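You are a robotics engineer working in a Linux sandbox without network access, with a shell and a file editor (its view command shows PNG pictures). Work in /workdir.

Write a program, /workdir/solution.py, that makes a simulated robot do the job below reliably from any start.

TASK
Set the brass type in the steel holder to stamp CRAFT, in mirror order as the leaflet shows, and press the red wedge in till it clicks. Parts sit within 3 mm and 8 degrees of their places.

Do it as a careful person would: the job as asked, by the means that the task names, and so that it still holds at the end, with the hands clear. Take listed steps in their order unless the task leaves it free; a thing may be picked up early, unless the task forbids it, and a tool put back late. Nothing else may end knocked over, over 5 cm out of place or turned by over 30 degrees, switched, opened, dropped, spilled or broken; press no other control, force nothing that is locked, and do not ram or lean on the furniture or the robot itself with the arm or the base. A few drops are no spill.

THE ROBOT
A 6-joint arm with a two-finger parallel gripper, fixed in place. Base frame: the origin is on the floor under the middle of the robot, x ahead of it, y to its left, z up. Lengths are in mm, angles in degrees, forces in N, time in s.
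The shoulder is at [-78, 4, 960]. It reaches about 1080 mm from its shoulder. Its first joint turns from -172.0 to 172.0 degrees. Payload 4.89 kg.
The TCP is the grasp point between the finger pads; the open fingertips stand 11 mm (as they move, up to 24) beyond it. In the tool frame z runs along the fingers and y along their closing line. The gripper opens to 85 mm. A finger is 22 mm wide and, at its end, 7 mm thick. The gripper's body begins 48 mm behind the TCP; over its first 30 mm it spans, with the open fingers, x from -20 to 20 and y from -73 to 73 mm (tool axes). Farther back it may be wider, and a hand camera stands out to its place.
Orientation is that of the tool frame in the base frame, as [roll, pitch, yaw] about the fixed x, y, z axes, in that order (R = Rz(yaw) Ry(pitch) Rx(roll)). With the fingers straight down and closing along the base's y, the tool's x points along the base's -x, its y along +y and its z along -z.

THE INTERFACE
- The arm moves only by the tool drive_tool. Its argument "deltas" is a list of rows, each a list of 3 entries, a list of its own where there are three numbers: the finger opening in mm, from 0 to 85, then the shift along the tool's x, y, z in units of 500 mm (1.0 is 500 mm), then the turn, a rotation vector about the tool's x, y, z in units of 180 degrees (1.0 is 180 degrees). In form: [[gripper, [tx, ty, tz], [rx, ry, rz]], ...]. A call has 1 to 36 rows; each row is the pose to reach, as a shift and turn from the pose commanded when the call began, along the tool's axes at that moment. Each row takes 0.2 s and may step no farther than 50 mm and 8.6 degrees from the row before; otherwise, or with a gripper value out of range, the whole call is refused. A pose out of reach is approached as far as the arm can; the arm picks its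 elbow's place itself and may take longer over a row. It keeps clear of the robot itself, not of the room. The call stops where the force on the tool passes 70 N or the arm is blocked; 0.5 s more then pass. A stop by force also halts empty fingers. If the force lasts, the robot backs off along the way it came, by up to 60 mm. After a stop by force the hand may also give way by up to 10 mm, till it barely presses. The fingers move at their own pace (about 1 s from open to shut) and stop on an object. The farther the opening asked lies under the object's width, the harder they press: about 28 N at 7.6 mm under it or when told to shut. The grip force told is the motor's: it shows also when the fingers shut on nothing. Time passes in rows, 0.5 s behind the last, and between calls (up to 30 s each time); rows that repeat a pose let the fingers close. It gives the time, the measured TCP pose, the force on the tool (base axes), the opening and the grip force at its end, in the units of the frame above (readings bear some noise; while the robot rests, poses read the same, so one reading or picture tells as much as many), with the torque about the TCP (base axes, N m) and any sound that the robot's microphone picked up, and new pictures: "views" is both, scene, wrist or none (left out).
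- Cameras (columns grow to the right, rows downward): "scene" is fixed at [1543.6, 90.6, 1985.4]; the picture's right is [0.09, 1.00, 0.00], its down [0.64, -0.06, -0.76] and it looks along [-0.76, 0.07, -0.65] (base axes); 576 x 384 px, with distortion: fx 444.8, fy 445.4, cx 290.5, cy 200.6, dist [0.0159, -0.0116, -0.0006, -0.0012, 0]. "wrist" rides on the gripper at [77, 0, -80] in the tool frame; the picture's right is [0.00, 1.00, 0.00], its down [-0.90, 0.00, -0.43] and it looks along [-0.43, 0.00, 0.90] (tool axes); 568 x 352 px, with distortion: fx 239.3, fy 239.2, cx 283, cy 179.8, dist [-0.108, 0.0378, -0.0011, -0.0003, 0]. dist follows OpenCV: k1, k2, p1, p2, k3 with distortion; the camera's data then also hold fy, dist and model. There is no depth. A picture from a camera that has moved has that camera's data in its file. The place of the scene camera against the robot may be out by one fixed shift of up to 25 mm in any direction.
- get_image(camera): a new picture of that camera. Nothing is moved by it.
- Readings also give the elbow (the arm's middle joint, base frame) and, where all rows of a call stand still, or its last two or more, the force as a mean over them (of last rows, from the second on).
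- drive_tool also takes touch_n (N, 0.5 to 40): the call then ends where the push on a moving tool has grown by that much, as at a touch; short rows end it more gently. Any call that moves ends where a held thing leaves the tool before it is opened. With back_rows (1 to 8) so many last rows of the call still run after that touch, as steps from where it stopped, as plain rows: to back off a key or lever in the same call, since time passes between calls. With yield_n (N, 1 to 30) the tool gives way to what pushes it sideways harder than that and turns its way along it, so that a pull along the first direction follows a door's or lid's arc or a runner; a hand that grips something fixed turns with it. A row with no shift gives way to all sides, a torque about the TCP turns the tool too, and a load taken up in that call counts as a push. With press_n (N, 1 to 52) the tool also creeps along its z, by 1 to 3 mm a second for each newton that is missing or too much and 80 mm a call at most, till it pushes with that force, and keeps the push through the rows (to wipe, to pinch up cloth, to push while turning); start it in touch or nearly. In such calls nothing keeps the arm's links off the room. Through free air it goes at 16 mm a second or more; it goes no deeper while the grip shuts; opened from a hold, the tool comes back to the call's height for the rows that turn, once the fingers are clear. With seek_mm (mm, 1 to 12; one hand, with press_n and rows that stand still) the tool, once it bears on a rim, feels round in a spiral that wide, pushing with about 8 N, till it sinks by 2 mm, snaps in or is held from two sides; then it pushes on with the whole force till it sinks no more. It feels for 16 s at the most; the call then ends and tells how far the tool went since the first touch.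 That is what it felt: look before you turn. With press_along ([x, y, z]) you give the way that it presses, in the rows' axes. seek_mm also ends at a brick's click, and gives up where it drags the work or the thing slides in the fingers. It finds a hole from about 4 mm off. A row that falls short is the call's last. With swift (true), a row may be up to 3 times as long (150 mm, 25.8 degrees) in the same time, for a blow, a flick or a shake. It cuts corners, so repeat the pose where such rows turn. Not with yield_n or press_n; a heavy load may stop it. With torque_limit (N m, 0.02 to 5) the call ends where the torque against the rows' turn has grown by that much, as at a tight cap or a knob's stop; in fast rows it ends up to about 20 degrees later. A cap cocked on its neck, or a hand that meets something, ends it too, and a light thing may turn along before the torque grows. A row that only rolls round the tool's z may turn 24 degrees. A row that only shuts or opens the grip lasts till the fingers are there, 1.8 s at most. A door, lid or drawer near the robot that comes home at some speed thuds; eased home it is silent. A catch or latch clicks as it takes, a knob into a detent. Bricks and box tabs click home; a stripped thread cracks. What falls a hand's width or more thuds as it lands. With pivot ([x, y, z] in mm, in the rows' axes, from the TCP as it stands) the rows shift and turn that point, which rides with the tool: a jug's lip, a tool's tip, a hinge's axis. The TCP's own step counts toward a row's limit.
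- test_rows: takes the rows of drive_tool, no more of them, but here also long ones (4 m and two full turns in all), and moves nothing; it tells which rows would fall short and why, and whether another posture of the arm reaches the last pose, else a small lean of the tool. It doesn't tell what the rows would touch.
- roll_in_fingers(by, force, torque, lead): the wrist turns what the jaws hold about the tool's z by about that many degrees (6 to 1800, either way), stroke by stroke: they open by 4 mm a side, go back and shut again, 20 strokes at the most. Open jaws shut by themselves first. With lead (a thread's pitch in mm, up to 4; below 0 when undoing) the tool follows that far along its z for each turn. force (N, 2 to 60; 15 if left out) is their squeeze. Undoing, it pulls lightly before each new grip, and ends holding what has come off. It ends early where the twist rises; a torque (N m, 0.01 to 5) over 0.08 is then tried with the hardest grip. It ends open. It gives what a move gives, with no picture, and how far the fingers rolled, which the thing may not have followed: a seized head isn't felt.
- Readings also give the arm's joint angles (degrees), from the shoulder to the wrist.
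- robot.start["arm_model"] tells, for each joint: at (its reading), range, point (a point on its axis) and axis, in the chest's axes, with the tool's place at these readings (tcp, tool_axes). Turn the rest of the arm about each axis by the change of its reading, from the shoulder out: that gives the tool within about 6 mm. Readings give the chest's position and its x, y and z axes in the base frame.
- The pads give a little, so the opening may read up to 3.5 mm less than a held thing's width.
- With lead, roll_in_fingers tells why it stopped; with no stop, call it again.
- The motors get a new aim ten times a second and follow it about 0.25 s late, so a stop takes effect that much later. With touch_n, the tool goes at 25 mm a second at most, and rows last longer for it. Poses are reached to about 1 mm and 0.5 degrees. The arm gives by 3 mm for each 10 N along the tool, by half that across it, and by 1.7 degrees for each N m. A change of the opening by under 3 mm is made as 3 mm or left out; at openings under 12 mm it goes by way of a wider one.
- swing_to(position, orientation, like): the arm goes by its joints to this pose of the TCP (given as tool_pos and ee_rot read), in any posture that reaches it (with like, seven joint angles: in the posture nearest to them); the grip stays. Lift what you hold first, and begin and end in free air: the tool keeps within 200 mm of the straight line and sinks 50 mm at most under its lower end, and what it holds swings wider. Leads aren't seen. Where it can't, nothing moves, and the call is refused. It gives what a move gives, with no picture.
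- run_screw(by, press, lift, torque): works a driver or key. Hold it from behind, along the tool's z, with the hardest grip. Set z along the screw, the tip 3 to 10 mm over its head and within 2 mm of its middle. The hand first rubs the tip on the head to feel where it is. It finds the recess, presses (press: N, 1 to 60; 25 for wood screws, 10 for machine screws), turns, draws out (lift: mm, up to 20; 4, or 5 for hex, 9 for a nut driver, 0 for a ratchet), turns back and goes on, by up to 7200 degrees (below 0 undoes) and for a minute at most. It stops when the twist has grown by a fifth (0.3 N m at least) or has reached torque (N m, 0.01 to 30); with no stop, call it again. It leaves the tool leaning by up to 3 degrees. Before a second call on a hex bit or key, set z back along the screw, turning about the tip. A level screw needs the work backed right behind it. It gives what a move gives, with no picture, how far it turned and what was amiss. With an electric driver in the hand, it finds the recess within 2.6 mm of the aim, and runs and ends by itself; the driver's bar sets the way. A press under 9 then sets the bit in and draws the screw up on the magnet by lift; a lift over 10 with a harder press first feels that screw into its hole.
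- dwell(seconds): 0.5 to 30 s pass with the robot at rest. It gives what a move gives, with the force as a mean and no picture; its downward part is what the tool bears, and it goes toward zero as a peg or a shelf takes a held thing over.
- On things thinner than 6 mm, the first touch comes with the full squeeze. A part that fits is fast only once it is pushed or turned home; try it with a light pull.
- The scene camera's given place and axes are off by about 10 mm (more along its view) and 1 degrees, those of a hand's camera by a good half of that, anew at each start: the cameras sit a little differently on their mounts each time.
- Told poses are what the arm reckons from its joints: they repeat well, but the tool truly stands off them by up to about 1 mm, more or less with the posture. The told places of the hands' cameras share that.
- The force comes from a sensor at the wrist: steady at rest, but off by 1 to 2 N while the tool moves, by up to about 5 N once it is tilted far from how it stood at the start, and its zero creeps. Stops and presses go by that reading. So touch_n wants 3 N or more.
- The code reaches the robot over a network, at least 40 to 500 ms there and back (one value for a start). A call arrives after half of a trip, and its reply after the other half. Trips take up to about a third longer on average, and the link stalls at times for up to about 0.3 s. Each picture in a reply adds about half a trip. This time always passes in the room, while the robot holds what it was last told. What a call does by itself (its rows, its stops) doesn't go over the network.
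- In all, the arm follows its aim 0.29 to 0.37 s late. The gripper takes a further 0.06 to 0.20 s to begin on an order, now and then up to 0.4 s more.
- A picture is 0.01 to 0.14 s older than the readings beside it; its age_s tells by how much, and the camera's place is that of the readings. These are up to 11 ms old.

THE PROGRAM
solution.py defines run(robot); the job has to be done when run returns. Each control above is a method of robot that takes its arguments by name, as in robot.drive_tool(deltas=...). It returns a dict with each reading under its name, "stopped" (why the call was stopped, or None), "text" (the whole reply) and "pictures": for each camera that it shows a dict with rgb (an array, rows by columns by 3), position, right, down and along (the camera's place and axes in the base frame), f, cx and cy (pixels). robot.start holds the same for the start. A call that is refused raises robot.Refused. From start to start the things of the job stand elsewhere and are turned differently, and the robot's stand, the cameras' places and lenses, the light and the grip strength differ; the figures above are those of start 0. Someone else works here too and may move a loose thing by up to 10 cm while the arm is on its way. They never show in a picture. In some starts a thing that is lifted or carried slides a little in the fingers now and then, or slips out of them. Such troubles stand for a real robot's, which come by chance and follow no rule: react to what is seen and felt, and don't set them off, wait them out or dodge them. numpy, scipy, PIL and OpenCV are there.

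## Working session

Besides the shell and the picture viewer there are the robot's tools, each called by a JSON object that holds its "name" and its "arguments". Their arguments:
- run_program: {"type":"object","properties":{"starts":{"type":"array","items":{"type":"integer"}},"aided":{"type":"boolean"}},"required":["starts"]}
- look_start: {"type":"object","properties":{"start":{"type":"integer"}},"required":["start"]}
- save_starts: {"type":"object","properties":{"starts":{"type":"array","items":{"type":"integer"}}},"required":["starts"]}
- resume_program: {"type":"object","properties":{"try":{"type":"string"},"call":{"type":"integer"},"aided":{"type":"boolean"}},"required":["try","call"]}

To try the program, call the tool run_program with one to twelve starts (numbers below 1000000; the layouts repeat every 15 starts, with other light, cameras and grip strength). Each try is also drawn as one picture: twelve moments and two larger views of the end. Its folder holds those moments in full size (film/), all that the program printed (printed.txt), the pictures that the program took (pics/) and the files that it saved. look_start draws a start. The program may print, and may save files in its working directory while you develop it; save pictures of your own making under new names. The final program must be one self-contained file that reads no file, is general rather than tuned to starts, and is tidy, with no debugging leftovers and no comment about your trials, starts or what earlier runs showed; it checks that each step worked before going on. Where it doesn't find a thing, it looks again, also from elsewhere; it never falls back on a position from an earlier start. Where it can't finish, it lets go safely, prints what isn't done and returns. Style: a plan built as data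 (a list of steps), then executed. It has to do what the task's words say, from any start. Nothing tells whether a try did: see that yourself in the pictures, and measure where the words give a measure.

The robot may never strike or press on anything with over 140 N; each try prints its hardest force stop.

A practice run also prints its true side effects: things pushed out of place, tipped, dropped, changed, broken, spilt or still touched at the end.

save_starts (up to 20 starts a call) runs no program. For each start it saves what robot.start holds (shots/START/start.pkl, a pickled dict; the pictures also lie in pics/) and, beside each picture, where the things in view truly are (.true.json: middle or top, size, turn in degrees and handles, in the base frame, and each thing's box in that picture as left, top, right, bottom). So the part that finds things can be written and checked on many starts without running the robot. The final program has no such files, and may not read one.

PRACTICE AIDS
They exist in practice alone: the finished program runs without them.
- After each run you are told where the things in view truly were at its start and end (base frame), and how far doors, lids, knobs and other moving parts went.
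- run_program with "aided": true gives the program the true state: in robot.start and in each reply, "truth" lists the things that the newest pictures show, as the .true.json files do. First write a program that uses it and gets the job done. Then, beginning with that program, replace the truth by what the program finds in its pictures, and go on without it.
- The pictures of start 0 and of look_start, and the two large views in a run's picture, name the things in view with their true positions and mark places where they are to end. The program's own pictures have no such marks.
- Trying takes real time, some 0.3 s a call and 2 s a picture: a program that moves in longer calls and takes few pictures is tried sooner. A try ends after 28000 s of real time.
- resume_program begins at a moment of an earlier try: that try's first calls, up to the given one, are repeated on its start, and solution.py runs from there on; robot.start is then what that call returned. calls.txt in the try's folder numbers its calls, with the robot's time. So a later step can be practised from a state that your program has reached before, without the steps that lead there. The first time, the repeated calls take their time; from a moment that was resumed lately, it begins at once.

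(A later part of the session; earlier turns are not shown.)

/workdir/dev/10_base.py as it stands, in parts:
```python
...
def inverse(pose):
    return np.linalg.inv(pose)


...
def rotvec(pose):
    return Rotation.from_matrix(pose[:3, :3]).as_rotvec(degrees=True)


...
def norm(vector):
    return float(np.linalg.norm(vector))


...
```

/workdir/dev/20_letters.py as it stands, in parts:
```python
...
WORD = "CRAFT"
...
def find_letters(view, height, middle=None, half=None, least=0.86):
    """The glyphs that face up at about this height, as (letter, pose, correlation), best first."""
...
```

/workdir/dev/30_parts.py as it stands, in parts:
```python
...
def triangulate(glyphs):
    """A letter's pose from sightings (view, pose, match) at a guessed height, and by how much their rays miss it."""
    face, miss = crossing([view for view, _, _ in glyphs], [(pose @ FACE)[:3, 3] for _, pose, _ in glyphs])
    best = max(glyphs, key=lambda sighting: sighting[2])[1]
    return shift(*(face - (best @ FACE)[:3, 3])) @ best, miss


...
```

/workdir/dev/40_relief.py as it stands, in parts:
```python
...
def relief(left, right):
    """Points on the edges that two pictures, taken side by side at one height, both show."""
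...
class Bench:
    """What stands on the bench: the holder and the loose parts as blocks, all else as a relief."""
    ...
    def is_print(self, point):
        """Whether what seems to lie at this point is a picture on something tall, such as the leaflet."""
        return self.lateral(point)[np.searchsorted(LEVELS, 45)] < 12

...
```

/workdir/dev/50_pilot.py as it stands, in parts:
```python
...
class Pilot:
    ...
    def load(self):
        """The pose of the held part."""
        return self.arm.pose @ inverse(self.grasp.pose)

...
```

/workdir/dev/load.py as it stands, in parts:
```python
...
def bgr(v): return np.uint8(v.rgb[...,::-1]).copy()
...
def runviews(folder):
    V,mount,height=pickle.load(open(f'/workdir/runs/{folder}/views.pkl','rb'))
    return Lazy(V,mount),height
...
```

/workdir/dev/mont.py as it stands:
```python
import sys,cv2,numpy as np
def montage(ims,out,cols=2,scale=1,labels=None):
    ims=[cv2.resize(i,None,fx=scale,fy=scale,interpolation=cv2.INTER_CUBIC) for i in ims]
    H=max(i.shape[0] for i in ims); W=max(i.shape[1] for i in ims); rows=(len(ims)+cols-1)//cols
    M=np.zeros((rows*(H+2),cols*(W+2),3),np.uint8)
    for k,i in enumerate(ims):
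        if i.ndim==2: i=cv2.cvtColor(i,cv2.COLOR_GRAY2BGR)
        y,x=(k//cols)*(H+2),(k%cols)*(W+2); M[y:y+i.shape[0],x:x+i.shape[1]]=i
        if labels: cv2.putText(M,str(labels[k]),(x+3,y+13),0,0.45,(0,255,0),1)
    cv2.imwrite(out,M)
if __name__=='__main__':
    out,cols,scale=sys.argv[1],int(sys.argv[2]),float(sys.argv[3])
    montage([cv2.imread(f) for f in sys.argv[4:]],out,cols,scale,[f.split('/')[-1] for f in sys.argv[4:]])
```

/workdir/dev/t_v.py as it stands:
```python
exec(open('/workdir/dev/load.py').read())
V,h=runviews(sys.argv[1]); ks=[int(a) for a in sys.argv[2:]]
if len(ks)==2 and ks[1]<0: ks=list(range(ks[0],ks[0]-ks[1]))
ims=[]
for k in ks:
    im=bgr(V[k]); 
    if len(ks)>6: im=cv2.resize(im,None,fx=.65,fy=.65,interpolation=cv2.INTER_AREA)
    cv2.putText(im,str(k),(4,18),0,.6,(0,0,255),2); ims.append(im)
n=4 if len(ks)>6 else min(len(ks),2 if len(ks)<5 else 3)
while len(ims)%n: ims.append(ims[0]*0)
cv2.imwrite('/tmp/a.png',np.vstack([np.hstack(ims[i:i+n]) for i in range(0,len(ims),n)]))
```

{"name": "run_program", "arguments": {"starts": [2,6,8,9,10,14,15,16,20,22], "aided": true}}

```text
start 2: the program ran to its end; ended at 726 s after 361 calls; force stops 0; side effects: none; picture: runs/017_start2/film.png
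truly, at the start (base frame, mm): type holder middle [792.0, -264.0, 752.0], turned -178.0 degrees; letter c type middle [832.0, -66.0, 752.0], turned 157.0 degrees; letter r type middle [909.0, -259.0, 752.0], turned 72.0 degrees; letter a type middle [905.0, -392.0, 752.0], turned -123.0 degrees; letter f type middle [977.0, -85.0, 752.0], turned 14.0 degrees; letter t type middle [666.0, -236.0, 752.0], turned 142.0 degrees; locking wedge middle [875.0, -341.0, 748.0], turned 11.0 degrees; letter e type middle [815.0, -122.0, 762.0], turned -90.0 degrees; type board middle [840.0, -145.0, 747.0], turned -90.0 degrees; letter g type middle [865.0, -122.0, 762.0], turned 90.0 degrees
truly, at the end (base frame, mm): type holder middle [792.0, -264.0, 752.0], turned -178.0 degrees; letter c type middle [749.0, -265.0, 766.0], turned -178.0 degrees; letter r type middle [767.0, -265.0, 766.0], turned -178.0 degrees; letter a type middle [787.0, -264.0, 766.0], turned -178.0 degrees; letter f type middle [804.0, -264.0, 766.0], turned -178.0 degrees; letter t type middle [818.0, -263.0, 766.0], turned -179.0 degrees; locking wedge middle [835.0, -263.0, 769.0], turned -178.0 degrees; type board middle [840.0, -145.0, 747.0], turned -90.0 degrees; letter j type middle [915.0, -168.0, 762.0], turned -90.0 degrees; letter e type middle [815.0, -122.0, 762.0], turned -90.0 degrees; letter g type middle [865.0, -122.0, 762.0], turned 90.0 degrees; leaflet middle [1070.0, -327.0, 873.0], turned -90.0 degrees
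CRAFT is set and the wedge has clicked.

start 6: the program ran to its end; ended at 698 s after 331 calls; force stops 0; side effects: none; picture: runs/017_start6/film.png
truly, at the start (base frame, mm): type holder middle [385.0, 774.0, 752.0], turned -169.0 degrees; letter c type middle [269.0, 710.0, 752.0], turned -73.0 degrees; letter r type middle [357.0, 666.0, 752.0], turned -132.0 degrees; letter a type middle [139.0, 868.0, 752.0], turned -10.0 degrees; letter f type middle [405.0, 691.0, 752.0], turned 94.0 degrees; letter t type middle [304.0, 615.0, 752.0], turned -165.0 degrees; locking wedge middle [541.0, 694.0, 748.0], turned 63.0 degrees; letter e type middle [172.0, 715.0, 762.0], turned 0.0 degrees; letter g type middle [172.0, 765.0, 762.0], turned -180.0 degrees; type board middle [195.0, 740.0, 747.0], turned 0.0 degrees
truly, at the end (base frame, mm): type holder middle [384.0, 774.0, 752.0], turned -169.0 degrees; letter c type middle [342.0, 765.0, 766.0], turned -169.0 degrees; letter r type middle [360.0, 769.0, 766.0], turned -169.0 degrees; letter a type middle [379.0, 773.0, 766.0], turned -169.0 degrees; letter f type middle [396.0, 776.0, 766.0], turned -169.0 degrees; letter t type middle [410.0, 779.0, 766.0], turned -170.0 degrees; locking wedge middle [427.0, 782.0, 769.0], turned 11.0 degrees; leaflet middle [385.0, 1003.0, 873.0], turned -5.0 degrees; type board middle [195.0, 740.0, 747.0], turned 0.0 degrees; letter e type middle [172.0, 715.0, 762.0], turned 0.0 degrees; cracked strap middle [694.0, 964.0, 746.0], turned 8.0 degrees; scrap tray middle [800.0, 960.0, 752.0], turned 0.0 degrees
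CRAFT is set and the wedge has clicked.

start 8: the program ran to its end; ended at 671 s after 341 calls; force stops 0; side effects: none; picture: runs/017_start8/film.png
truly, at the start (base frame, mm): type holder middle [876.0, -365.0, 752.0], turned -121.0 degrees; letter c type middle [918.0, -244.0, 752.0], turned -34.0 degrees; letter r type middle [673.0, -84.0, 752.0], turned 92.0 degrees; letter a type middle [692.0, -142.0, 752.0], turned -93.0 degrees; letter f type middle [777.0, -333.0, 752.0], turned -74.0 degrees; letter t type middle [667.0, -265.0, 752.0], turned -117.0 degrees; locking wedge middle [834.0, -235.0, 748.0], turned -63.0 degrees
truly, at the end (base frame, mm): type holder middle [876.0, -365.0, 752.0], turned -121.0 degrees; letter c type middle [853.0, -402.0, 766.0], turned -121.0 degrees; letter r type middle [863.0, -386.0, 766.0], turned -121.0 degrees; letter a type middle [873.0, -369.0, 766.0], turned -121.0 degrees; letter f type middle [882.0, -355.0, 766.0], turned -121.0 degrees; letter t type middle [889.0, -342.0, 766.0], turned -121.0 degrees; locking wedge middle [898.0, -328.0, 769.0], turned -120.0 degrees; letter j type middle [915.0, -118.0, 762.0], turned -90.0 degrees; leaflet middle [1117.0, -257.0, 873.0], turned -105.0 degrees; type board middle [840.0, -95.0, 747.0], turned -90.0 degrees; letter g type middle [865.0, -72.0, 762.0], turned 90.0 degrees; letter e type middle [815.0, -72.0, 762.0], turned -90.0 degrees; cracked strap middle [1064.0, -594.0, 746.0], turned -82.0 degrees; scrap tray middle [1060.0, -700.0, 752.0], turned -90.0 degrees
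CRAFT is set and the wedge has clicked.

start 9: the program ran to its end; ended at 611 s after 326 calls; force stops 0; side effects: none; picture: runs/017_start9/film.png
truly, at the start (base frame, mm): type holder middle [875.0, -337.0, 752.0], turned -91.0 degrees; letter c type middle [851.0, -233.0, 752.0], turned -92.0 degrees; letter r type middle [703.0, -81.0, 752.0], turned -72.0 degrees; letter a type middle [791.0, -411.0, 752.0], turned -177.0 degrees; letter f type middle [684.0, -269.0, 752.0], turned 28.0 degrees; letter t type middle [787.0, -272.0, 752.0], turned 39.0 degrees; locking wedge middle [703.0, -187.0, 748.0], turned -2.0 degrees; letter e type middle [815.0, -72.0, 762.0], turned -90.0 degrees; type board middle [840.0, -95.0, 747.0], turned -90.0 degrees; letter g type middle [865.0, -72.0, 762.0], turned 90.0 degrees
truly, at the end (base frame, mm): type holder middle [875.0, -338.0, 752.0], turned -91.0 degrees; letter c type middle [874.0, -381.0, 766.0], turned -91.0 degrees; letter r type middle [874.0, -362.0, 766.0], turned -91.0 degrees; letter a type middle [874.0, -343.0, 766.0], turned -91.0 degrees; letter f type middle [875.0, -326.0, 766.0], turned -91.0 degrees; letter t type middle [875.0, -311.0, 766.0], turned -91.0 degrees; locking wedge middle [875.0, -294.0, 769.0], turned 89.0 degrees; letter j type middle [915.0, -118.0, 762.0], turned -90.0 degrees; leaflet middle [1103.0, -247.0, 873.0], turned -92.0 degrees; type board middle [840.0, -95.0, 747.0], turned -90.0 degrees; letter g type middle [865.0, -72.0, 762.0], turned 90.0 degrees; letter e type middle [815.0, -72.0, 762.0], turned -90.0 degrees; cracked strap middle [1064.0, -594.0, 746.0], turned -82.0 degrees; scrap tray middle [1060.0, -700.0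, 752.0], turned -90.0 degrees
CRAFT is set and the wedge has clicked.

start 10: the program ran to its end; ended at 1102 s after 545 calls; force stops 0; side effects: none; picture: runs/017_start10/film.png
truly, at the start (base frame, mm): type holder middle [410.0, 785.0, 752.0], turned -89.0 degrees; letter c type middle [213.0, 587.0, 752.0], turned 75.0 degrees; letter r type middle [524.0, 655.0, 752.0], turned 29.0 degrees; letter a type middle [383.0, 616.0, 752.0], turned -56.0 degrees; letter f type middle [229.0, 904.0, 752.0], turned 81.0 degrees; letter t type middle [331.0, 772.0, 752.0], turned 21.0 degrees; locking wedge middle [306.0, 574.0, 748.0], turned 32.0 degrees; letter e type middle [222.0, 715.0, 762.0], turned 0.0 degrees; type board middle [245.0, 740.0, 747.0], turned 0.0 degrees; letter g type middle [222.0, 765.0, 762.0], turned -180.0 degrees; letter j type middle [268.0, 815.0, 762.0], turned 0.0 degrees
truly, at the end (base frame, mm): type holder middle [410.0, 784.0, 752.0], turned -89.0 degrees; letter c type middle [410.0, 741.0, 766.0], turned -89.0 degrees; letter r type middle [410.0, 759.0, 766.0], turned -89.0 degrees; letter a type middle [410.0, 779.0, 766.0], turned -89.0 degrees; letter f type middle [410.0, 796.0, 766.0], turned -89.0 degrees; letter t type middle [410.0, 810.0, 766.0], turned -89.0 degrees; locking wedge middle [410.0, 828.0, 769.0], turned 90.0 degrees; letter j type middle [268.0, 815.0, 762.0], turned 0.0 degrees; type board middle [245.0, 740.0, 747.0], turned 0.0 degrees; letter g type middle [222.0, 765.0, 762.0], turned -180.0 degrees; leaflet middle [416.0, 1047.0, 873.0], turned -4.0 degrees; letter e type middle [222.0, 715.0, 762.0], turned 0.0 degrees; cracked strap middle [744.0,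 964.0, 746.0], turned 8.0 degrees
Could not set C: C slipped out of the fingers.
Could not set C: C slipped out of the fingers.
Could not set A: A slipped out of the fingers.
Could not set A: A slipped out of the fingers.
CRAFT is set and the wedge has clicked.

start 14: the program ran to its end; ended at 999 s after 486 calls; force stops 0; side effects: none; picture: runs/017_start14/film.png
truly, at the start (base frame, mm): type holder middle [270.0, 797.0, 752.0], turned -83.0 degrees; letter c type middle [279.0, 927.0, 752.0], turned -146.0 degrees; letter r type middle [375.0, 770.0, 752.0], turned -58.0 degrees; letter a type middle [163.0, 648.0, 752.0], turned 39.0 degrees; letter f type middle [295.0, 657.0, 752.0], turned 111.0 degrees; letter t type middle [251.0, 631.0, 752.0], turned 111.0 degrees; locking wedge middle [379.0, 835.0, 748.0], turned -42.0 degrees
truly, at the end (base frame, mm): type holder middle [270.0, 796.0, 752.0], turned -83.0 degrees; letter c type middle [275.0, 754.0, 766.0], turned -83.0 degrees; letter r type middle [272.0, 772.0, 766.0], turned -83.0 degrees; letter a type middle [270.0, 791.0, 766.0], turned -83.0 degrees; letter f type middle [268.0, 808.0, 766.0], turned -83.0 degrees; letter t type middle [266.0, 822.0, 766.0], turned -83.0 degrees; locking wedge middle [264.0, 839.0, 769.0], turned -83.0 degrees; letter j type middle [168.0, 865.0, 762.0], turned 0.0 degrees; type board middle [145.0, 790.0, 747.0], turned 0.0 degrees; letter g type middle [122.0, 815.0, 762.0], turned -180.0 degrees; letter e type middle [122.0, 765.0, 762.0], turned 0.0 degrees; leaflet middle [293.0, 1061.0, 873.0], turned -2.0 degrees; cracked strap middle [644.0, 1014.0, 746.0], turned 8.0 degrees
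Could not feel which end of the slot takes the wedge: wedge slipped out of the fingers.
CRAFT is set and the wedge has clicked.

start 15: the program ran to its end; ended at 699 s after 375 calls; force stops 0; side effects: none; picture: runs/017_start15/film.png
truly, at the start (base frame, mm): type holder middle [551.0, 744.0, 752.0], turned -71.0 degrees; letter c type middle [367.0, 589.0, 752.0], turned -153.0 degrees; letter r type middle [268.0, 589.0, 752.0], turned -178.0 degrees; letter a type middle [336.0, 688.0, 752.0], turned 26.0 degrees; letter f type middle [448.0, 625.0, 752.0], turned -33.0 degrees; letter t type middle [373.0, 852.0, 752.0], turned 147.0 degrees; locking wedge middle [393.0, 784.0, 748.0], turned 153.0 degrees
truly, at the end (base frame, mm): type holder middle [551.0, 744.0, 752.0], turned -71.0 degrees; letter c type middle [565.0, 703.0, 766.0], turned -71.0 degrees; letter r type middle [559.0, 721.0, 766.0], turned -71.0 degrees; letter a type middle [552.0, 739.0, 766.0], turned -71.0 degrees; letter f type middle [547.0, 755.0, 766.0], turned -71.0 degrees; letter t type middle [542.0, 769.0, 766.0], turned -71.0 degrees; locking wedge middle [536.0, 785.0, 769.0], turned -70.0 degrees; leaflet middle [476.0, 1014.0, 873.0], turned 7.0 degrees; cracked strap middle [744.0, 964.0, 746.0], turned 8.0 degrees; type board middle [245.0, 740.0, 747.0], turned 0.0 degrees; letter g type middle [222.0, 765.0, 762.0], turned -180.0 degrees; letter e type middle [222.0, 715.0, 762.0], turned 0.0 degrees; scrap tray middle [850.0, 960.0, 752.0], turned 0.0 degrees
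Could not set F: F slipped out of the fingers.
CRAFT is set and the wedge has clicked.

start 16: the program ran to its end; ended at 633 s after 329 calls; force stops 0; side effects: none; picture: runs/017_start16/film.png
truly, at the start (base frame, mm): type holder middle [268.0, 764.0, 752.0], turned 5.0 degrees; letter c type middle [152.0, 883.0, 752.0], turned 84.0 degrees; letter r type middle [218.0, 903.0, 752.0], turned -148.0 degrees; letter a type middle [197.0, 618.0, 752.0], turned 144.0 degrees; letter f type middle [69.0, 568.0, 752.0], turned -31.0 degrees; letter t type middle [242.0, 667.0, 752.0], turned 176.0 degrees; locking wedge middle [366.0, 656.0, 748.0], turned -142.0 degrees; letter e type middle [72.0, 715.0, 762.0], turned 0.0 degrees; letter g type middle [72.0, 765.0, 762.0], turned -180.0 degrees; type board middle [95.0, 740.0, 747.0], turned 0.0 degrees
truly, at the end (base frame, mm): type holder middle [269.0, 764.0, 752.0], turned 5.0 degrees; letter c type middle [312.0, 767.0, 766.0], turned 5.0 degrees; letter r type middle [294.0, 766.0, 766.0], turned 5.0 degrees; letter a type middle [274.0, 764.0, 766.0], turned 5.0 degrees; letter f type middle [257.0, 762.0, 766.0], turned 5.0 degrees; letter t type middle [243.0, 761.0, 766.0], turned 4.0 degrees; locking wedge middle [226.0, 760.0, 769.0], turned -175.0 degrees; letter j type middle [118.0, 815.0, 762.0], turned 0.0 degrees; type board middle [95.0, 740.0, 747.0], turned 0.0 degrees; letter g type middle [72.0, 765.0, 762.0], turned -180.0 degrees; letter e type middle [72.0, 715.0, 762.0], turned 0.0 degrees; leaflet middle [239.0, 1049.0, 873.0], turned 0.0 degrees; cracked strap middle [594.0, 964.0, 746.0], turned 8.0 degrees
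CRAFT is set and the wedge has clicked.

start 20: the program ran to its end; ended at 2052 s after 1213 calls; force stops 0; side effects: none; picture: runs/017_start20/film.png
truly, at the start (base frame, mm): type holder middle [862.0, -250.0, 752.0], turned 86.0 degrees; letter c type middle [932.0, -361.0, 752.0], turned 118.0 degrees; letter r type middle [781.0, -358.0, 752.0], turned -22.0 degrees; letter a type middle [662.0, -225.0, 752.0], turned 11.0 degrees; letter f type middle [941.0, -21.0, 752.0], turned 148.0 degrees; letter t type middle [740.0, -300.0, 752.0], turned -127.0 degrees; locking wedge middle [746.0, -233.0, 748.0], turned -89.0 degrees
truly, at the end (base frame, mm): type holder middle [862.0, -250.0, 752.0], turned 86.0 degrees; letter c type middle [865.0, -207.0, 766.0], turned 86.0 degrees; letter r type middle [864.0, -225.0, 766.0], turned 86.0 degrees; letter a type middle [863.0, -245.0, 766.0], turned 86.0 degrees; letter f type middle [861.0, -263.0, 766.0], turned 86.0 degrees; letter t type middle [860.0, -277.0, 766.0], turned 86.0 degrees; locking wedge middle [859.0, -293.0, 769.0], turned 86.0 degrees; type board middle [840.0, -95.0, 747.0], turned -90.0 degrees; leaflet middle [1075.0, -259.0, 873.0], turned -88.0 degrees; cracked strap middle [1064.0, -594.0, 746.0], turned -82.0 degrees
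Could not find the type, the wedge and the holder: out of reach.
Could not find the type, the wedge and the holder: the type is not to be seen.
Could not feel which end of the slot takes the wedge: the wedge did not meet the slot's end.
Could not set T: T slipped out of the fingers.
Could not put the wedge in: wedge does not go into the slot.
Could not put the wedge in: wedge does not go into the slot.
Could not put the wedge in: wedge does not go into the slot.
Could not put the wedge in: wedge does not go into the slot.
Could not put the wedge in: wedge does not go into the slot.
Could not put the wedge in: wedge does not go into the slot.
CRAFT is set and the wedge has clicked.

start 22: the program ran to its end; ended at 597 s after 342 calls; force stops 0; side effects: none; picture: runs/017_start22/film.png
truly, at the start (base frame, mm): type holder middle [896.0, -369.0, 752.0], turned 66.0 degrees; letter c type middle [709.0, -249.0, 752.0], turned -143.0 degrees; letter r type middle [818.0, -14.0, 752.0], turned -151.0 degrees; letter a type middle [964.0, -121.0, 752.0], turned 102.0 degrees; letter f type middle [714.0, -201.0, 752.0], turned 154.0 degrees; letter t type middle [879.0, -204.0, 752.0], turned 166.0 degrees; locking wedge middle [817.0, -193.0, 748.0], turned -8.0 degrees
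truly, at the end (base frame, mm): type holder middle [896.0, -368.0, 752.0], turned 66.0 degrees; letter c type middle [913.0, -329.0, 766.0], turned 66.0 degrees; letter r type middle [906.0, -346.0, 766.0], turned 66.0 degrees; letter a type middle [898.0, -364.0, 766.0], turned 66.0 degrees; letter f type middle [892.0, -379.0, 766.0], turned 66.0 degrees; letter t type middle [886.0, -393.0, 766.0], turned 67.0 degrees; locking wedge middle [879.0, -408.0, 769.0], turned 67.0 degrees; leaflet middle [1144.0, -274.0, 873.0], turned -87.0 degrees; cracked strap middle [1064.0, -594.0, 746.0], turned -82.0 degrees; type board middle [840.0, -95.0, 747.0], turned -90.0 degrees; scrap tray middle [1060.0, -700.0, 752.0], turned -90.0 degrees
CRAFT is set and the wedge has clicked.
```

```bash
cd /workdir; cut -c1-200 runs/017_start20/dev.log | grep -v " look \|guess_pose" | head -62
```

```text
   0.0 survey  ...
  22.5   chart -> (T) h 754.0
  59.3   chart -> (C) h 754.0
 104.5   chart -> () h 734.0
 132.1   chart -> () h 722.0
 162.3   chart -> (A, F, T) h 754.0
 195.7   chart -> (A) h 754.0
 222.9 STOP out of reach [[-314.1 -669.  1000. ] yaw 165.9 tilt 170.0] bend 62.2
 222.9 survey  RAISED Trouble('out of reach')
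 222.9 recover  ...
 222.9 survey  ...
 250.5   chart -> (F, T) h 754.0
 285.1   chart -> () h 754.0
 332.7   chart -> () h 734.0
 361.6   chart -> () h 746.0
 393.7   chart -> (F, T) h 754.0
 427.9   chart -> (T) h 754.0
 427.9 survey  RAISED Trouble('the type is not to be seen')
 427.9 recover  ...
 427.9 survey  ...
 473.4   chart -> (F) h 754.0
 509.0   chart -> (C, F, T) h 746.0
 559.2     fit_mount -> (764.01, 0.11) 
 559.2     fit_mount -> (764.09, 0.10) 
 559.2   calibrate -> ((v112, v113, v114, v115..), 741.09) [-1.3  2.2  0.6 -0.2 -0.7  0. ]
 559.2   chart -> (C, R, A, F..) h 741.1
 595.2     fit_holder -> ([[ 862.8 -250.6  765.1] yaw 85.8 tilt 0.0], 0.85) TRUE [862.0, -250.0, 752.0] yaw 86.0 tilt 0
 595.2   locate_holder -> None 
 595.2   leads wedge (v96, v97, v98, v99..) [ 869.8 -228.   741.1] -> ([ 747.7 -233.9  751.1]) 
 595.2 find_catch  ...
 627.9       examine wedge [ 747.7 -233.9  751.1] -> True [[ 747.3 -232.7  749.1] yaw 91.4 tilt 90.0]TRUE [746.0, -233.0, 748.0] yaw -89.0 tilt 90
 627.9     locate wedge -> None 
 627.9     transfer -> (13.58, G([[-20.5   0.   11.8] yaw -0.0 tilt 120.0] w21 c3.2 dn60)) 
 634.5       refit wedge v128  q 0.018 (array([ 0. , -0.2, -0.1]), array([-0.1,  0. ,  0. ])) [[ 747.4 -232.8  749.1] yaw 91.5 tilt 90.0] TRUE [746.0, -233.0, 748.0] yaw -89.0 tilt 90
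 637.8       refit wedge v129  q 0.015 (array([0. , 0.1, 0.4]), array([ 0.3,  0. , -0. ])) [[ 747.4 -232.4  749.1] yaw 91.2 tilt 90.0] TRUE [746.0, -233.0, 748.0] yaw -89.0 tilt 90
 638.9       refit wedge v130  q 0.014 (array([ 0. , -0. ,  0.2]), array([-0.1, -0. ,  0. ])) [[ 747.4 -232.2  749.1] yaw 91.3 tilt 90.0] TRUE [746.0, -233.0, 748.0] yaw -89.0 tilt 90
 642.7     pick wedge G([[-20.5   0.   11.8] yaw -0.0 tilt 120.0] w21 c3.2 dn60) -> True gap 21.2
 660.4       feel [ -0.  -0. -18.] -> True [ 719.1 -224.1  765.7] F [0.9, -0.1, 1.6] slot [ -4.4 141.7 -13.9]
 664.3     set_aside -> None 
 698.3       examine wedge [ 721.1 -244.7  756.3] -> True [[ 719.7 -245.3  756.1] yaw 91.0 tilt 0.0]TRUE [719.0, -245.0, 755.0] yaw 90.0 tilt 0
 698.3     locate wedge -> None 
 704.0       refit wedge v139  q 0.018 (array([0.5, 0. , 0. ]), array([ 0. ,  0. , -0.7])) [[ 719.7 -244.8  756.1] yaw 90.2 tilt 0.0] TRUE [719.0, -245.0, 755.0] yaw 90.0 tilt 0
 707.4       refit wedge v140  q 0.011 (array([ 0.3, -0. ,  0. ]), array([0. , 0. , 0.1])) [[ 719.7 -244.5  756.1] yaw 90.3 tilt 0.0] TRUE [719.0, -245.0, 755.0] yaw 90.0 tilt 0
 708.7       refit wedge v141  q 0.012 (array([-0.1,  0. ,  0. ]), array([0., 0., 0.])) [[ 719.6 -244.7  756.1] yaw 90.3 tilt 0.0] TRUE [719.0, -245.0, 755.0] yaw 90.0 tilt 0
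 712.7     pick wedge G([[-4.5  0.  24.6] yaw 0.0 tilt 180.0] w21 c0.2 dn0) -> True gap 21.2
 712.7   fetch -> None 
 712.7   lower 36.30 ...
 714.6     fit_holder -> ([[ 862.9 -250.6  765.1] yaw 85.7 tilt 0.0], 0.66) TRUE [862.0, -250.0, 752.0] yaw 86.0 tilt 0
 714.6     refit wedge v142 hand q 0.003 (array([-2.1, -2.5, -2.5]), array([-0. ,  3.6,  0. ])) [[ 869.1 -218.8  809.2] yaw 85.7 tilt 3.6] TRUE [868.0, -217.0, 811.0] yaw 86.0 tilt 0
 714.6     refit wedge v142 hand q 0.004 (array([-4. , -2.4, -5.2]), array([ 0., -0.,  0.])) [[ 868.9 -220.6  806.5] yaw 85.7 tilt 0.1] TRUE [868.0, -217.0, 811.0] yaw 86.0 tilt 0
 718.9     feel [ -0.    0.3 -14. ] 4.00 2.50 -> False [ 865.7 -216.3  812.7] F [0.1, -0.4, 0.5] slot [36.4 -0.1 12.7]
 724.3     feel [ -0.  -0. -11.] 4.00 1.20 -> True [ 865.5 -216.3  804.2] F [-0.4, -0.4, 0.2] slot [36.4  0.1  4.2]
 732.2   feel [ 1.2 16.   0. ] 3.00 0.60 -> False [ 866.7 -200.8  806.4] F [0.1, -0.7, -0.4] slot [51.9  0.1  6.4]
 732.2 find_catch  RAISED Trouble("the wedge did not meet the slot's end")
 732.2 recover  ...
 734.0   put_by  ...
 744.0       feel [ -0.  -0. -18.] -> True [ 766.4 -231.6  780.5] F [0.0, -0.4, 0.1] slot [ 13.6  97.  -19.5]
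 748.1     set_aside -> None 
 756.1     fit_holder -> ([[ 862.8 -250.5  765.1] yaw 85.8 tilt 0.0], 0.86) TRUE [862.0, -250.0, 752.0] yaw 86.0 tilt 0
 756.1   locate_holder -> None 
 756.1 find_catch  ...
 784.4       examine wedge [ 767.2 -229.8  750.6] -> True [[ 769.9 -226.3  756.1] yaw 59.4 tilt 0.0]TRUE [769.0, -227.0, 755.0] yaw 60.0 tilt 0
```

```bash
cd /workdir && python dev/t_v.py 017_start20 0 1 4 5 142 141; python dev/t_sv.py 017_start20;  cut -c1-200 runs/017_start20/dev.log | grep -v " look \|guess_pose" | awk '/put_wedge/{c++} c>=1' | head -30
```

```text
017_start20 8 806(0.98) 754(0.38) 754(0.12) C:91 R:83 A:96,96,94 F:95,94,92 T:95,95,94 FP J0.95 J0.95 J0.95 J0.94 J0.94 J0.94
1223.4 put_wedge  ...
1252.2       examine wedge [ 766.4 -227.4  751.8] -> True [[ 768.8 -224.5  756.1] yaw 59.8 tilt 0.0]TRUE [768.0, -225.0, 755.0] yaw 60.0 tilt 0
1252.2     locate wedge -> None 
1262.6       refit wedge v211  q 0.017 (array([0.6, 0.2, 0. ]), array([0. , 0. , 0.2])) [[ 768.9 -223.9  756.1] yaw 60.0 tilt 0.0] TRUE [768.0, -225.0, 755.0] yaw 60.0 tilt 0
1266.3       refit wedge v212  q 0.012 (array([ 0.2, -0. ,  0. ]), array([ 0.,  0., -1.])) [[ 769.1 -223.7  756.1] yaw 59.0 tilt 0.0] TRUE [768.0, -225.0, 755.0] yaw 60.0 tilt 0
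1269.6     pick wedge G([[-4.5  0.  24.6] yaw 0.0 tilt 180.0] w21 c0.3 dn0) -> True gap 21.2
1269.6   fetch -> None 
1269.6   lower -43.30 ...
1271.3     fit_holder -> ([[ 863.  -250.2  765.1] yaw 85.7 tilt 0.0], 0.86) TRUE [862.0, -250.0, 752.0] yaw 86.0 tilt 0
1271.3     refit wedge v213 hand q 0.003 (array([-3.1, -0.9, -2.9]), array([-0. ,  1.7,  0. ])) [[ 860.  -296.2  809.9] yaw 85.7 tilt 1.9] TRUE [859.0, -294.0, 812.0] yaw 86.0 tilt 0
1271.3     refit wedge v213 hand q 0.003 (array([-4.2, -0.9, -4.5]), array([-0.,  0., -0.])) [[ 859.9 -297.3  808.3] yaw 85.7 tilt 0.2] TRUE [859.0, -294.0, 812.0] yaw 86.0 tilt 0
1277.2     feel [ -0.7  -0.3 -14.1] 4.00 2.50 -> False [ 859.3 -293.9  814. ] F [0.4, -3.4, 3.4] slot [-44.4   0.4  14.4]
1284.0     feel [ -0.  -0. -11.] 4.00 1.20 -> True [ 859.9 -294.5  808.6] F [-0.1, -4.6, -0.5] slot [-45.2  -0.1   8.9]
1287.4     fit_holder -> ([[ 862.9 -250.2  765.1] yaw 85.8 tilt 0.0], 0.94) TRUE [862.0, -250.0, 752.0] yaw 86.0 tilt 0
1287.4     refit wedge v214 hand q 0.003 (array([ 0.7, -1.1, -0. ]), array([-0. ,  0.6, -0. ])) [[ 861.1 -292.3  811.5] yaw 85.6 tilt 0.7] TRUE [860.0, -289.0, 815.0] yaw 85.0 tilt 0
1287.4     refit wedge v214 hand q 0.003 (array([ 0.7, -1.1,  0. ]), array([ 0.,  0., -0.])) [[ 861.1 -292.3  811.5] yaw 85.6 tilt 0.2] TRUE [860.0, -289.0, 815.0] yaw 85.0 tilt 0
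1293.2     feel [ -0.3  -0.4 -13.7] 4.00 2.50 -> True [ 858.9 -293.2  818.3] F [0.4, 0.0, 0.8] slot [-43.8   0.8  18.4]
1295.5     fit_holder -> ([[ 862.9 -250.2  765.1] yaw 85.8 tilt 0.0], 0.98) TRUE [862.0, -250.0, 752.0] yaw 86.0 tilt 0
1295.5     refit wedge v215 hand q 0.005 (array([ 0.8, -1.2, -0.5]), array([ 0. , -2.5, -0. ])) [[ 860.6 -291.7  811.3] yaw 86.0 tilt 2.4] TRUE [860.0, -289.0, 815.0] yaw 86.0 tilt 0
1295.5     refit wedge v215 hand q 0.008 (array([ 1. , -1.2,  0. ]), array([-0.,  0., -0.])) [[ 860.5 -291.5  811.7] yaw 86.0 tilt 0.1] TRUE [860.0, -289.0, 815.0] yaw 86.0 tilt 0
1301.2     feel [  0.6   0.3 -13.9] 4.00 2.50 -> True [ 859.1 -295.4  818.3] F [0.4, -0.5, 0.4] slot [-45.9   0.5  18.6]
1303.5     fit_holder -> ([[ 862.8 -250.2  765.1] yaw 85.7 tilt 0.0], 0.96) TRUE [862.0, -250.0, 752.0] yaw 86.0 tilt 0
1303.5     refit wedge v216 hand q 0.003 (array([ 1.1, -1. ,  0.7]), array([-0. ,  0.3,  0. ])) [[ 860.6 -292.5  812.5] yaw 85.9 tilt 0.6] TRUE [860.0, -290.0, 815.0] yaw 86.0 tilt 0
1303.5     refit wedge v216 hand q 0.003 (array([ 0.7, -1. ,  0. ]), array([-0.,  0.,  0.])) [[ 860.6 -293.   811.8] yaw 85.9 tilt 0.3] TRUE [860.0, -290.0, 815.0] yaw 86.0 tilt 0
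1308.3     feel [  0.3  -0.1 -13.9] 4.00 2.50 -> True [ 858.3 -297.2  818.4] F [0.3, -0.4, 0.6] slot [-47.6   1.1  18.6]
1310.6     fit_holder -> ([[ 862.8 -250.2  765.1] yaw 85.7 tilt 0.0], 0.98) TRUE [862.0, -250.0, 752.0] yaw 86.0 tilt 0
1310.6     refit wedge v217 hand q 0.004 (array([ 0.8, -0.7, -0.5]), array([ 0., -3., -0.])) [[ 860.2 -292.1  811.2] yaw 85.8 tilt 3.0] TRUE [860.0, -289.0, 815.0] yaw 86.0 tilt 1
1310.6     refit wedge v217 hand q 0.008 (array([ 1.1, -0.8, -0. ]), array([ 0., -0., -0.])) [[ 860.3 -291.9  811.8] yaw 85.8 tilt 0.1] TRUE [860.0, -289.0, 815.0] yaw 86.0 tilt 1
1316.4     feel [  0.1   0.6 -13.6] 4.00 2.50 -> True [ 859.  -299.5  818.3] F [0.2, -0.5, 0.5] slot [-49.6   0.2  18.6]
1318.8     fit_holder -> ([[ 862.7 -250.2  765.1] yaw 85.7 tilt 0.0], 0.99) TRUE [862.0, -250.0, 752.0] yaw 86.0 tilt 0
```

View /tmp/a.png

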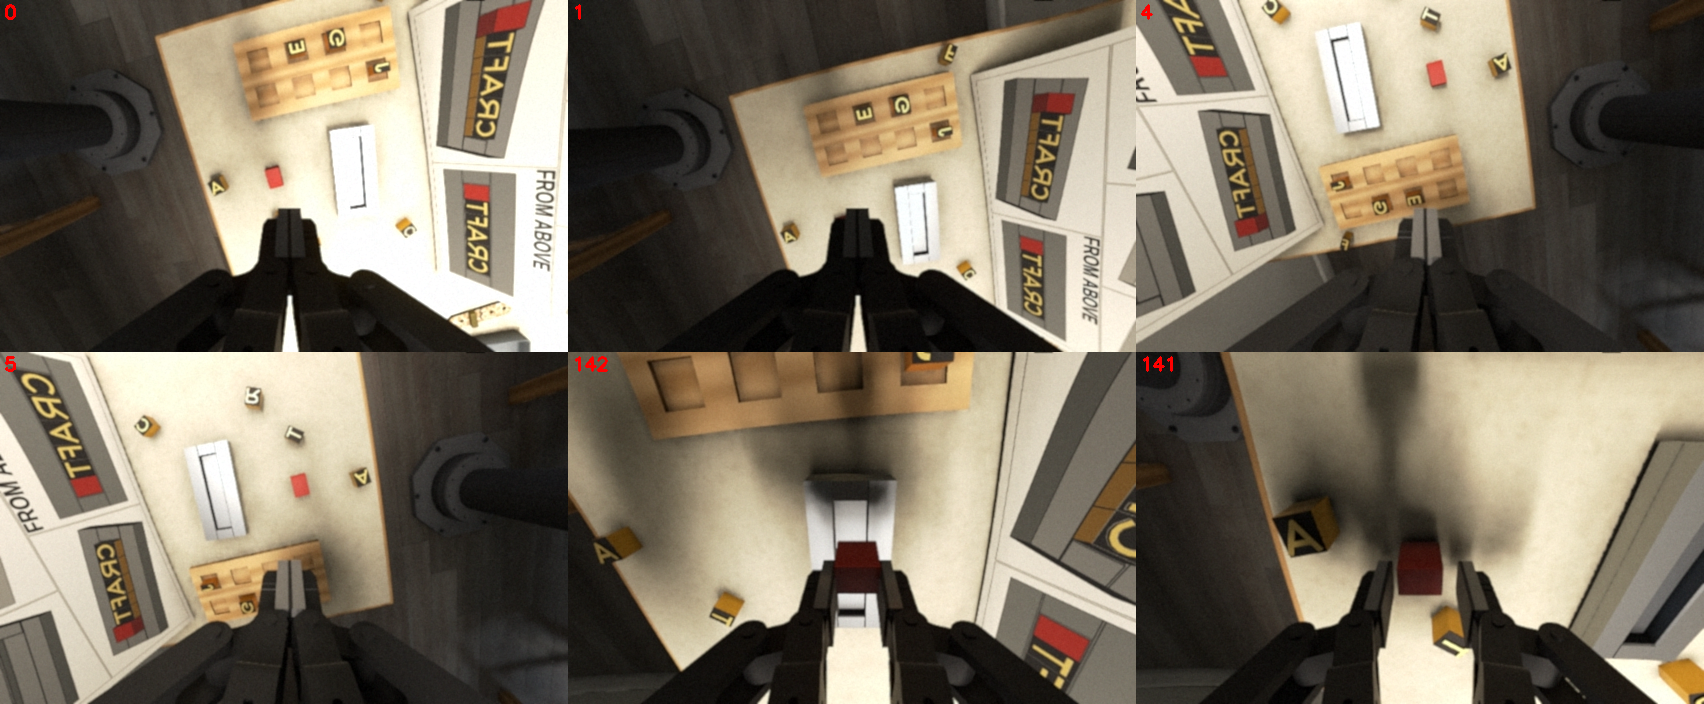

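```bash
cd /workdir && cat > dev/t_z.py <<'EOF'
exec(open('/workdir/dev/load.py').read())
V,h=runviews(sys.argv[1]); ks=[int(a) for a in sys.argv[2:]]
ims=[cv2.resize(np.uint8(255*(bgr(V[k])[20:300,200:380]/255.)**.7),None,fx=2,fy=2,interpolation=cv2.INTER_CUBIC) for k in ks]
montage(ims,'/tmp/a.png',4,1,ks)
for k in ks: print(k,[(n[7],t['centre'],t['tilt']) for n,t in V[k].truth.items() if n in ('letter t type','letter f type')],V[k].truth['locking wedge']['centre'])
EOF
python dev/t_z.py 017_start20 213 214 215 217; python - <<'EOF'
import pickle
s,L=pickle.load(open('/workdir/data/2.pkl','rb')); n,o,r=L[3]; print(o.keys()); print(o.get('tool_pos'),r['tool_pos'],o['text'][:300])
EOF
```

```text
213 [('f', [861.0, -262.0, 766.0], 0), ('t', [860.0, -277.0, 766.0], 0)] [859.0, -294.0, 812.0]
214 [('f', [860.0, -272.0, 766.0], 0), ('t', [859.0, -288.0, 766.0], 0)] [860.0, -289.0, 815.0]
215 [('f', [860.0, -272.0, 766.0], 0), ('t', [859.0, -288.0, 766.0], 0)] [860.0, -289.0, 815.0]
217 [('f', [860.0, -272.0, 766.0], 0), ('t', [859.0, -288.0, 766.0], 0)] [860.0, -289.0, 815.0]
dict_keys(['stopped', 'text', 'taken', 'truth', 'pictures'])
None [768.8, -213.4, 1000.1] taken
```

View /tmp/a.png

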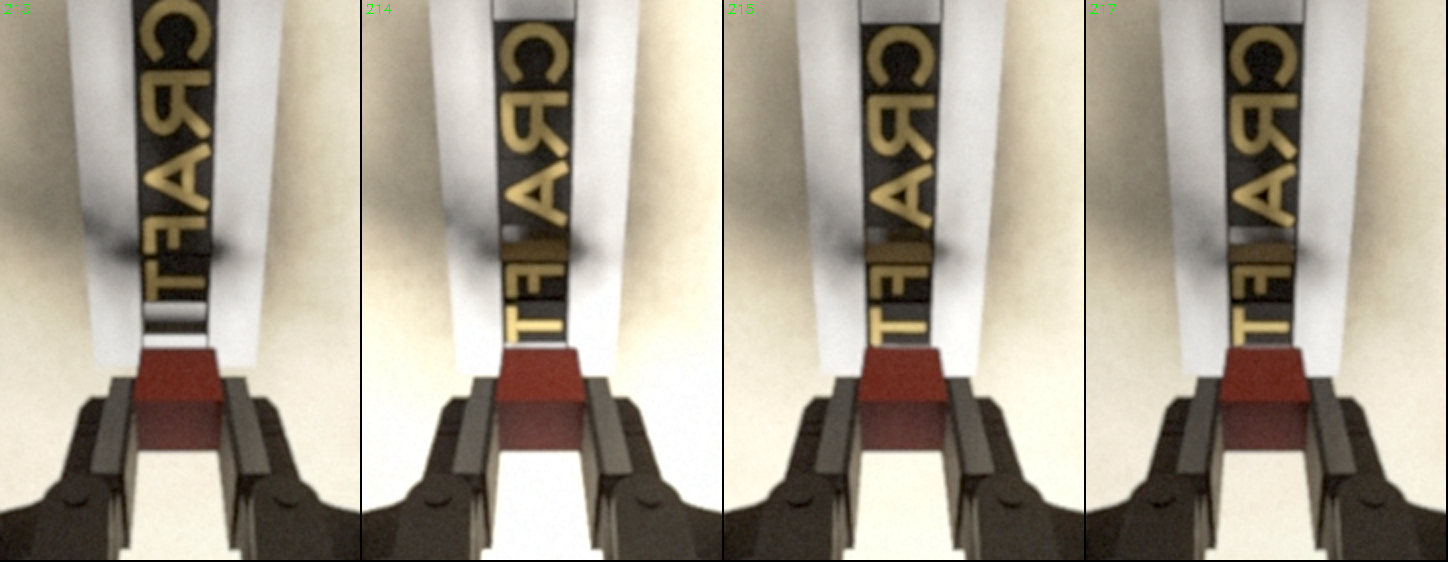

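```bash
cd /workdir && cat > dev/t_sv2.py <<'EOF'
exec(open('/workdir/dev/load.py').read())
V,h=runviews('017_start20'); vs=[V[k] for k in range(8)]
for v in vs: v.mount=np.zeros(6)
pairs=[(a,b) for a,b in zip(vs,vs[1:]) if norm(rotvec(inverse(a.told)@b.told))<3]
pts=np.concatenate([relief(*p) for p in pairs]); mid=vs[0].tool[:3,3]
b=Bench(np.r_[mid[:2],754],754,pts,np.array([60,0,960.]))
for k,v in enumerate(vs):
    print(k,[(l,p[:2,3].round().tolist(),round(m,2),b.is_print(p[:3,3])) for l,p,m in find_letters(v,777,least=.75) if l in WORD and p[0,3]<980])
im=np.zeros((700,700,3),np.uint8)
for p in pts[np.argsort(pts[:,2])]:
    x,y=int(p[0]-550),int(150-p[1])
    if 0<=x<700 and 0<=y<700 and p[2]>720: im[y,x]=(255,255,255) if p[2]<775 else (0,255,255) if p[2]<800 else (0,0,255)
cv2.imwrite('/tmp/a.png',im)
for k in (141,142,213,214): print(k, V[k].tool[:3,3])
EOF
python dev/t_sv2.py
```

```text
0 [('A', [674.0, -219.0], np.float64(0.93), np.False_)]
1 [('F', [942.0, -20.0], np.float64(0.95), np.False_)]
2 [('F', [943.0, -17.0], np.float64(0.94), np.False_)]
3 [('F', [944.0, -14.0], np.float64(0.92), np.False_)]
4 [('A', [662.0, -225.0], np.float64(0.95), np.False_), ('T', [737.0, -297.0], np.float64(0.94), np.False_), ('F', [929.0, -30.0], np.float64(0.88), np.False_)]
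5 [('A', [661.0, -228.0], np.float64(0.95), np.False_)]
6 [('T', [735.0, -303.0], np.float64(0.95), np.False_), ('A', [660.0, -231.0], np.float64(0.94), np.False_)]
7 [('T', [734.0, -306.0], np.float64(0.94), np.False_), ('A', [659.0, -234.0], np.float64(0.91), np.False_), ('R', [774.0, -362.0], np.float64(0.82), np.False_)]
141 [ 722.09 -249.75  780.46]
142 [ 868.92 -222.66  836.36]
213 [ 859.94 -296.72  837.82]
214 [ 861.25 -291.61  841.27]
```

View /tmp/a.png

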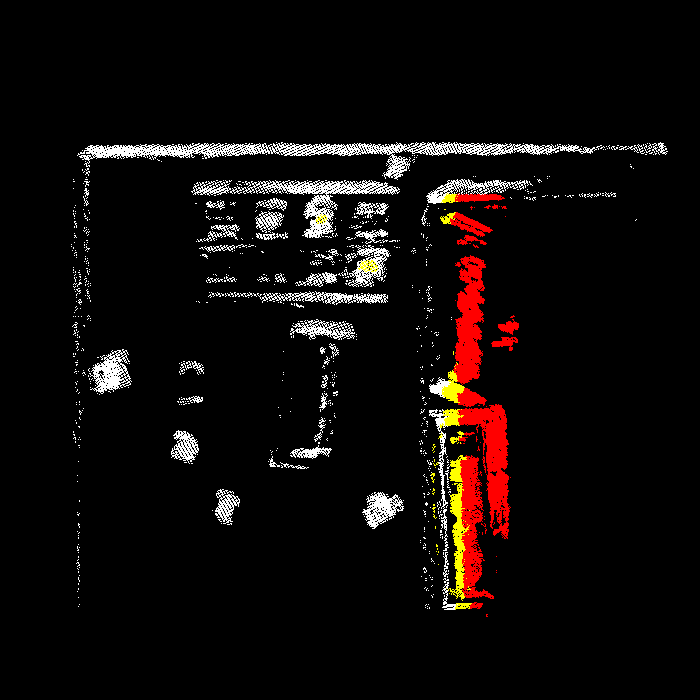

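```bash
cd /workdir && cat >> dev/t_sv2.py <<'EOF'
seen=[(v,*fit) for v in vs for fit in find_letters(v,777)]
for _,letter,near,_ in seen:
    if letter not in 'AFT' or near[0,3]>980: continue
    same=[(v,p,m) for v,n,p,m in seen if n==letter and norm((p-near)[:3,3])<22]
    pose,miss=triangulate(same); print(letter,len(same),pose[:3,3],miss)
EOF
python dev/t_sv2.py | tail -13
```

```text
214 [ 861.25 -291.61  841.27]
A 5 [ 658.   -225.45  747.84] 9.390385105272253
F 4 [947.27 -18.64 747.14] 8.412481630497668
F 4 [947.27 -18.64 747.14] 8.412481630497668
F 4 [947.27 -18.64 747.14] 8.412481630497668
A 5 [ 658.   -225.45  747.84] 9.390385105272253
T 3 [ 735.15 -301.36  752.03] 0.2781388029183623
F 4 [947.27 -18.64 747.14] 8.412481630497668
A 5 [ 658.   -225.45  747.84] 9.390385105272253
T 3 [ 735.15 -301.36  752.03] 0.2781388029183623
A 5 [ 658.   -225.45  747.84] 9.390385105272253
T 3 [ 735.15 -301.36  752.03] 0.2781388029183623
A 5 [ 658.   -225.45  747.84] 9.390385105272253
```

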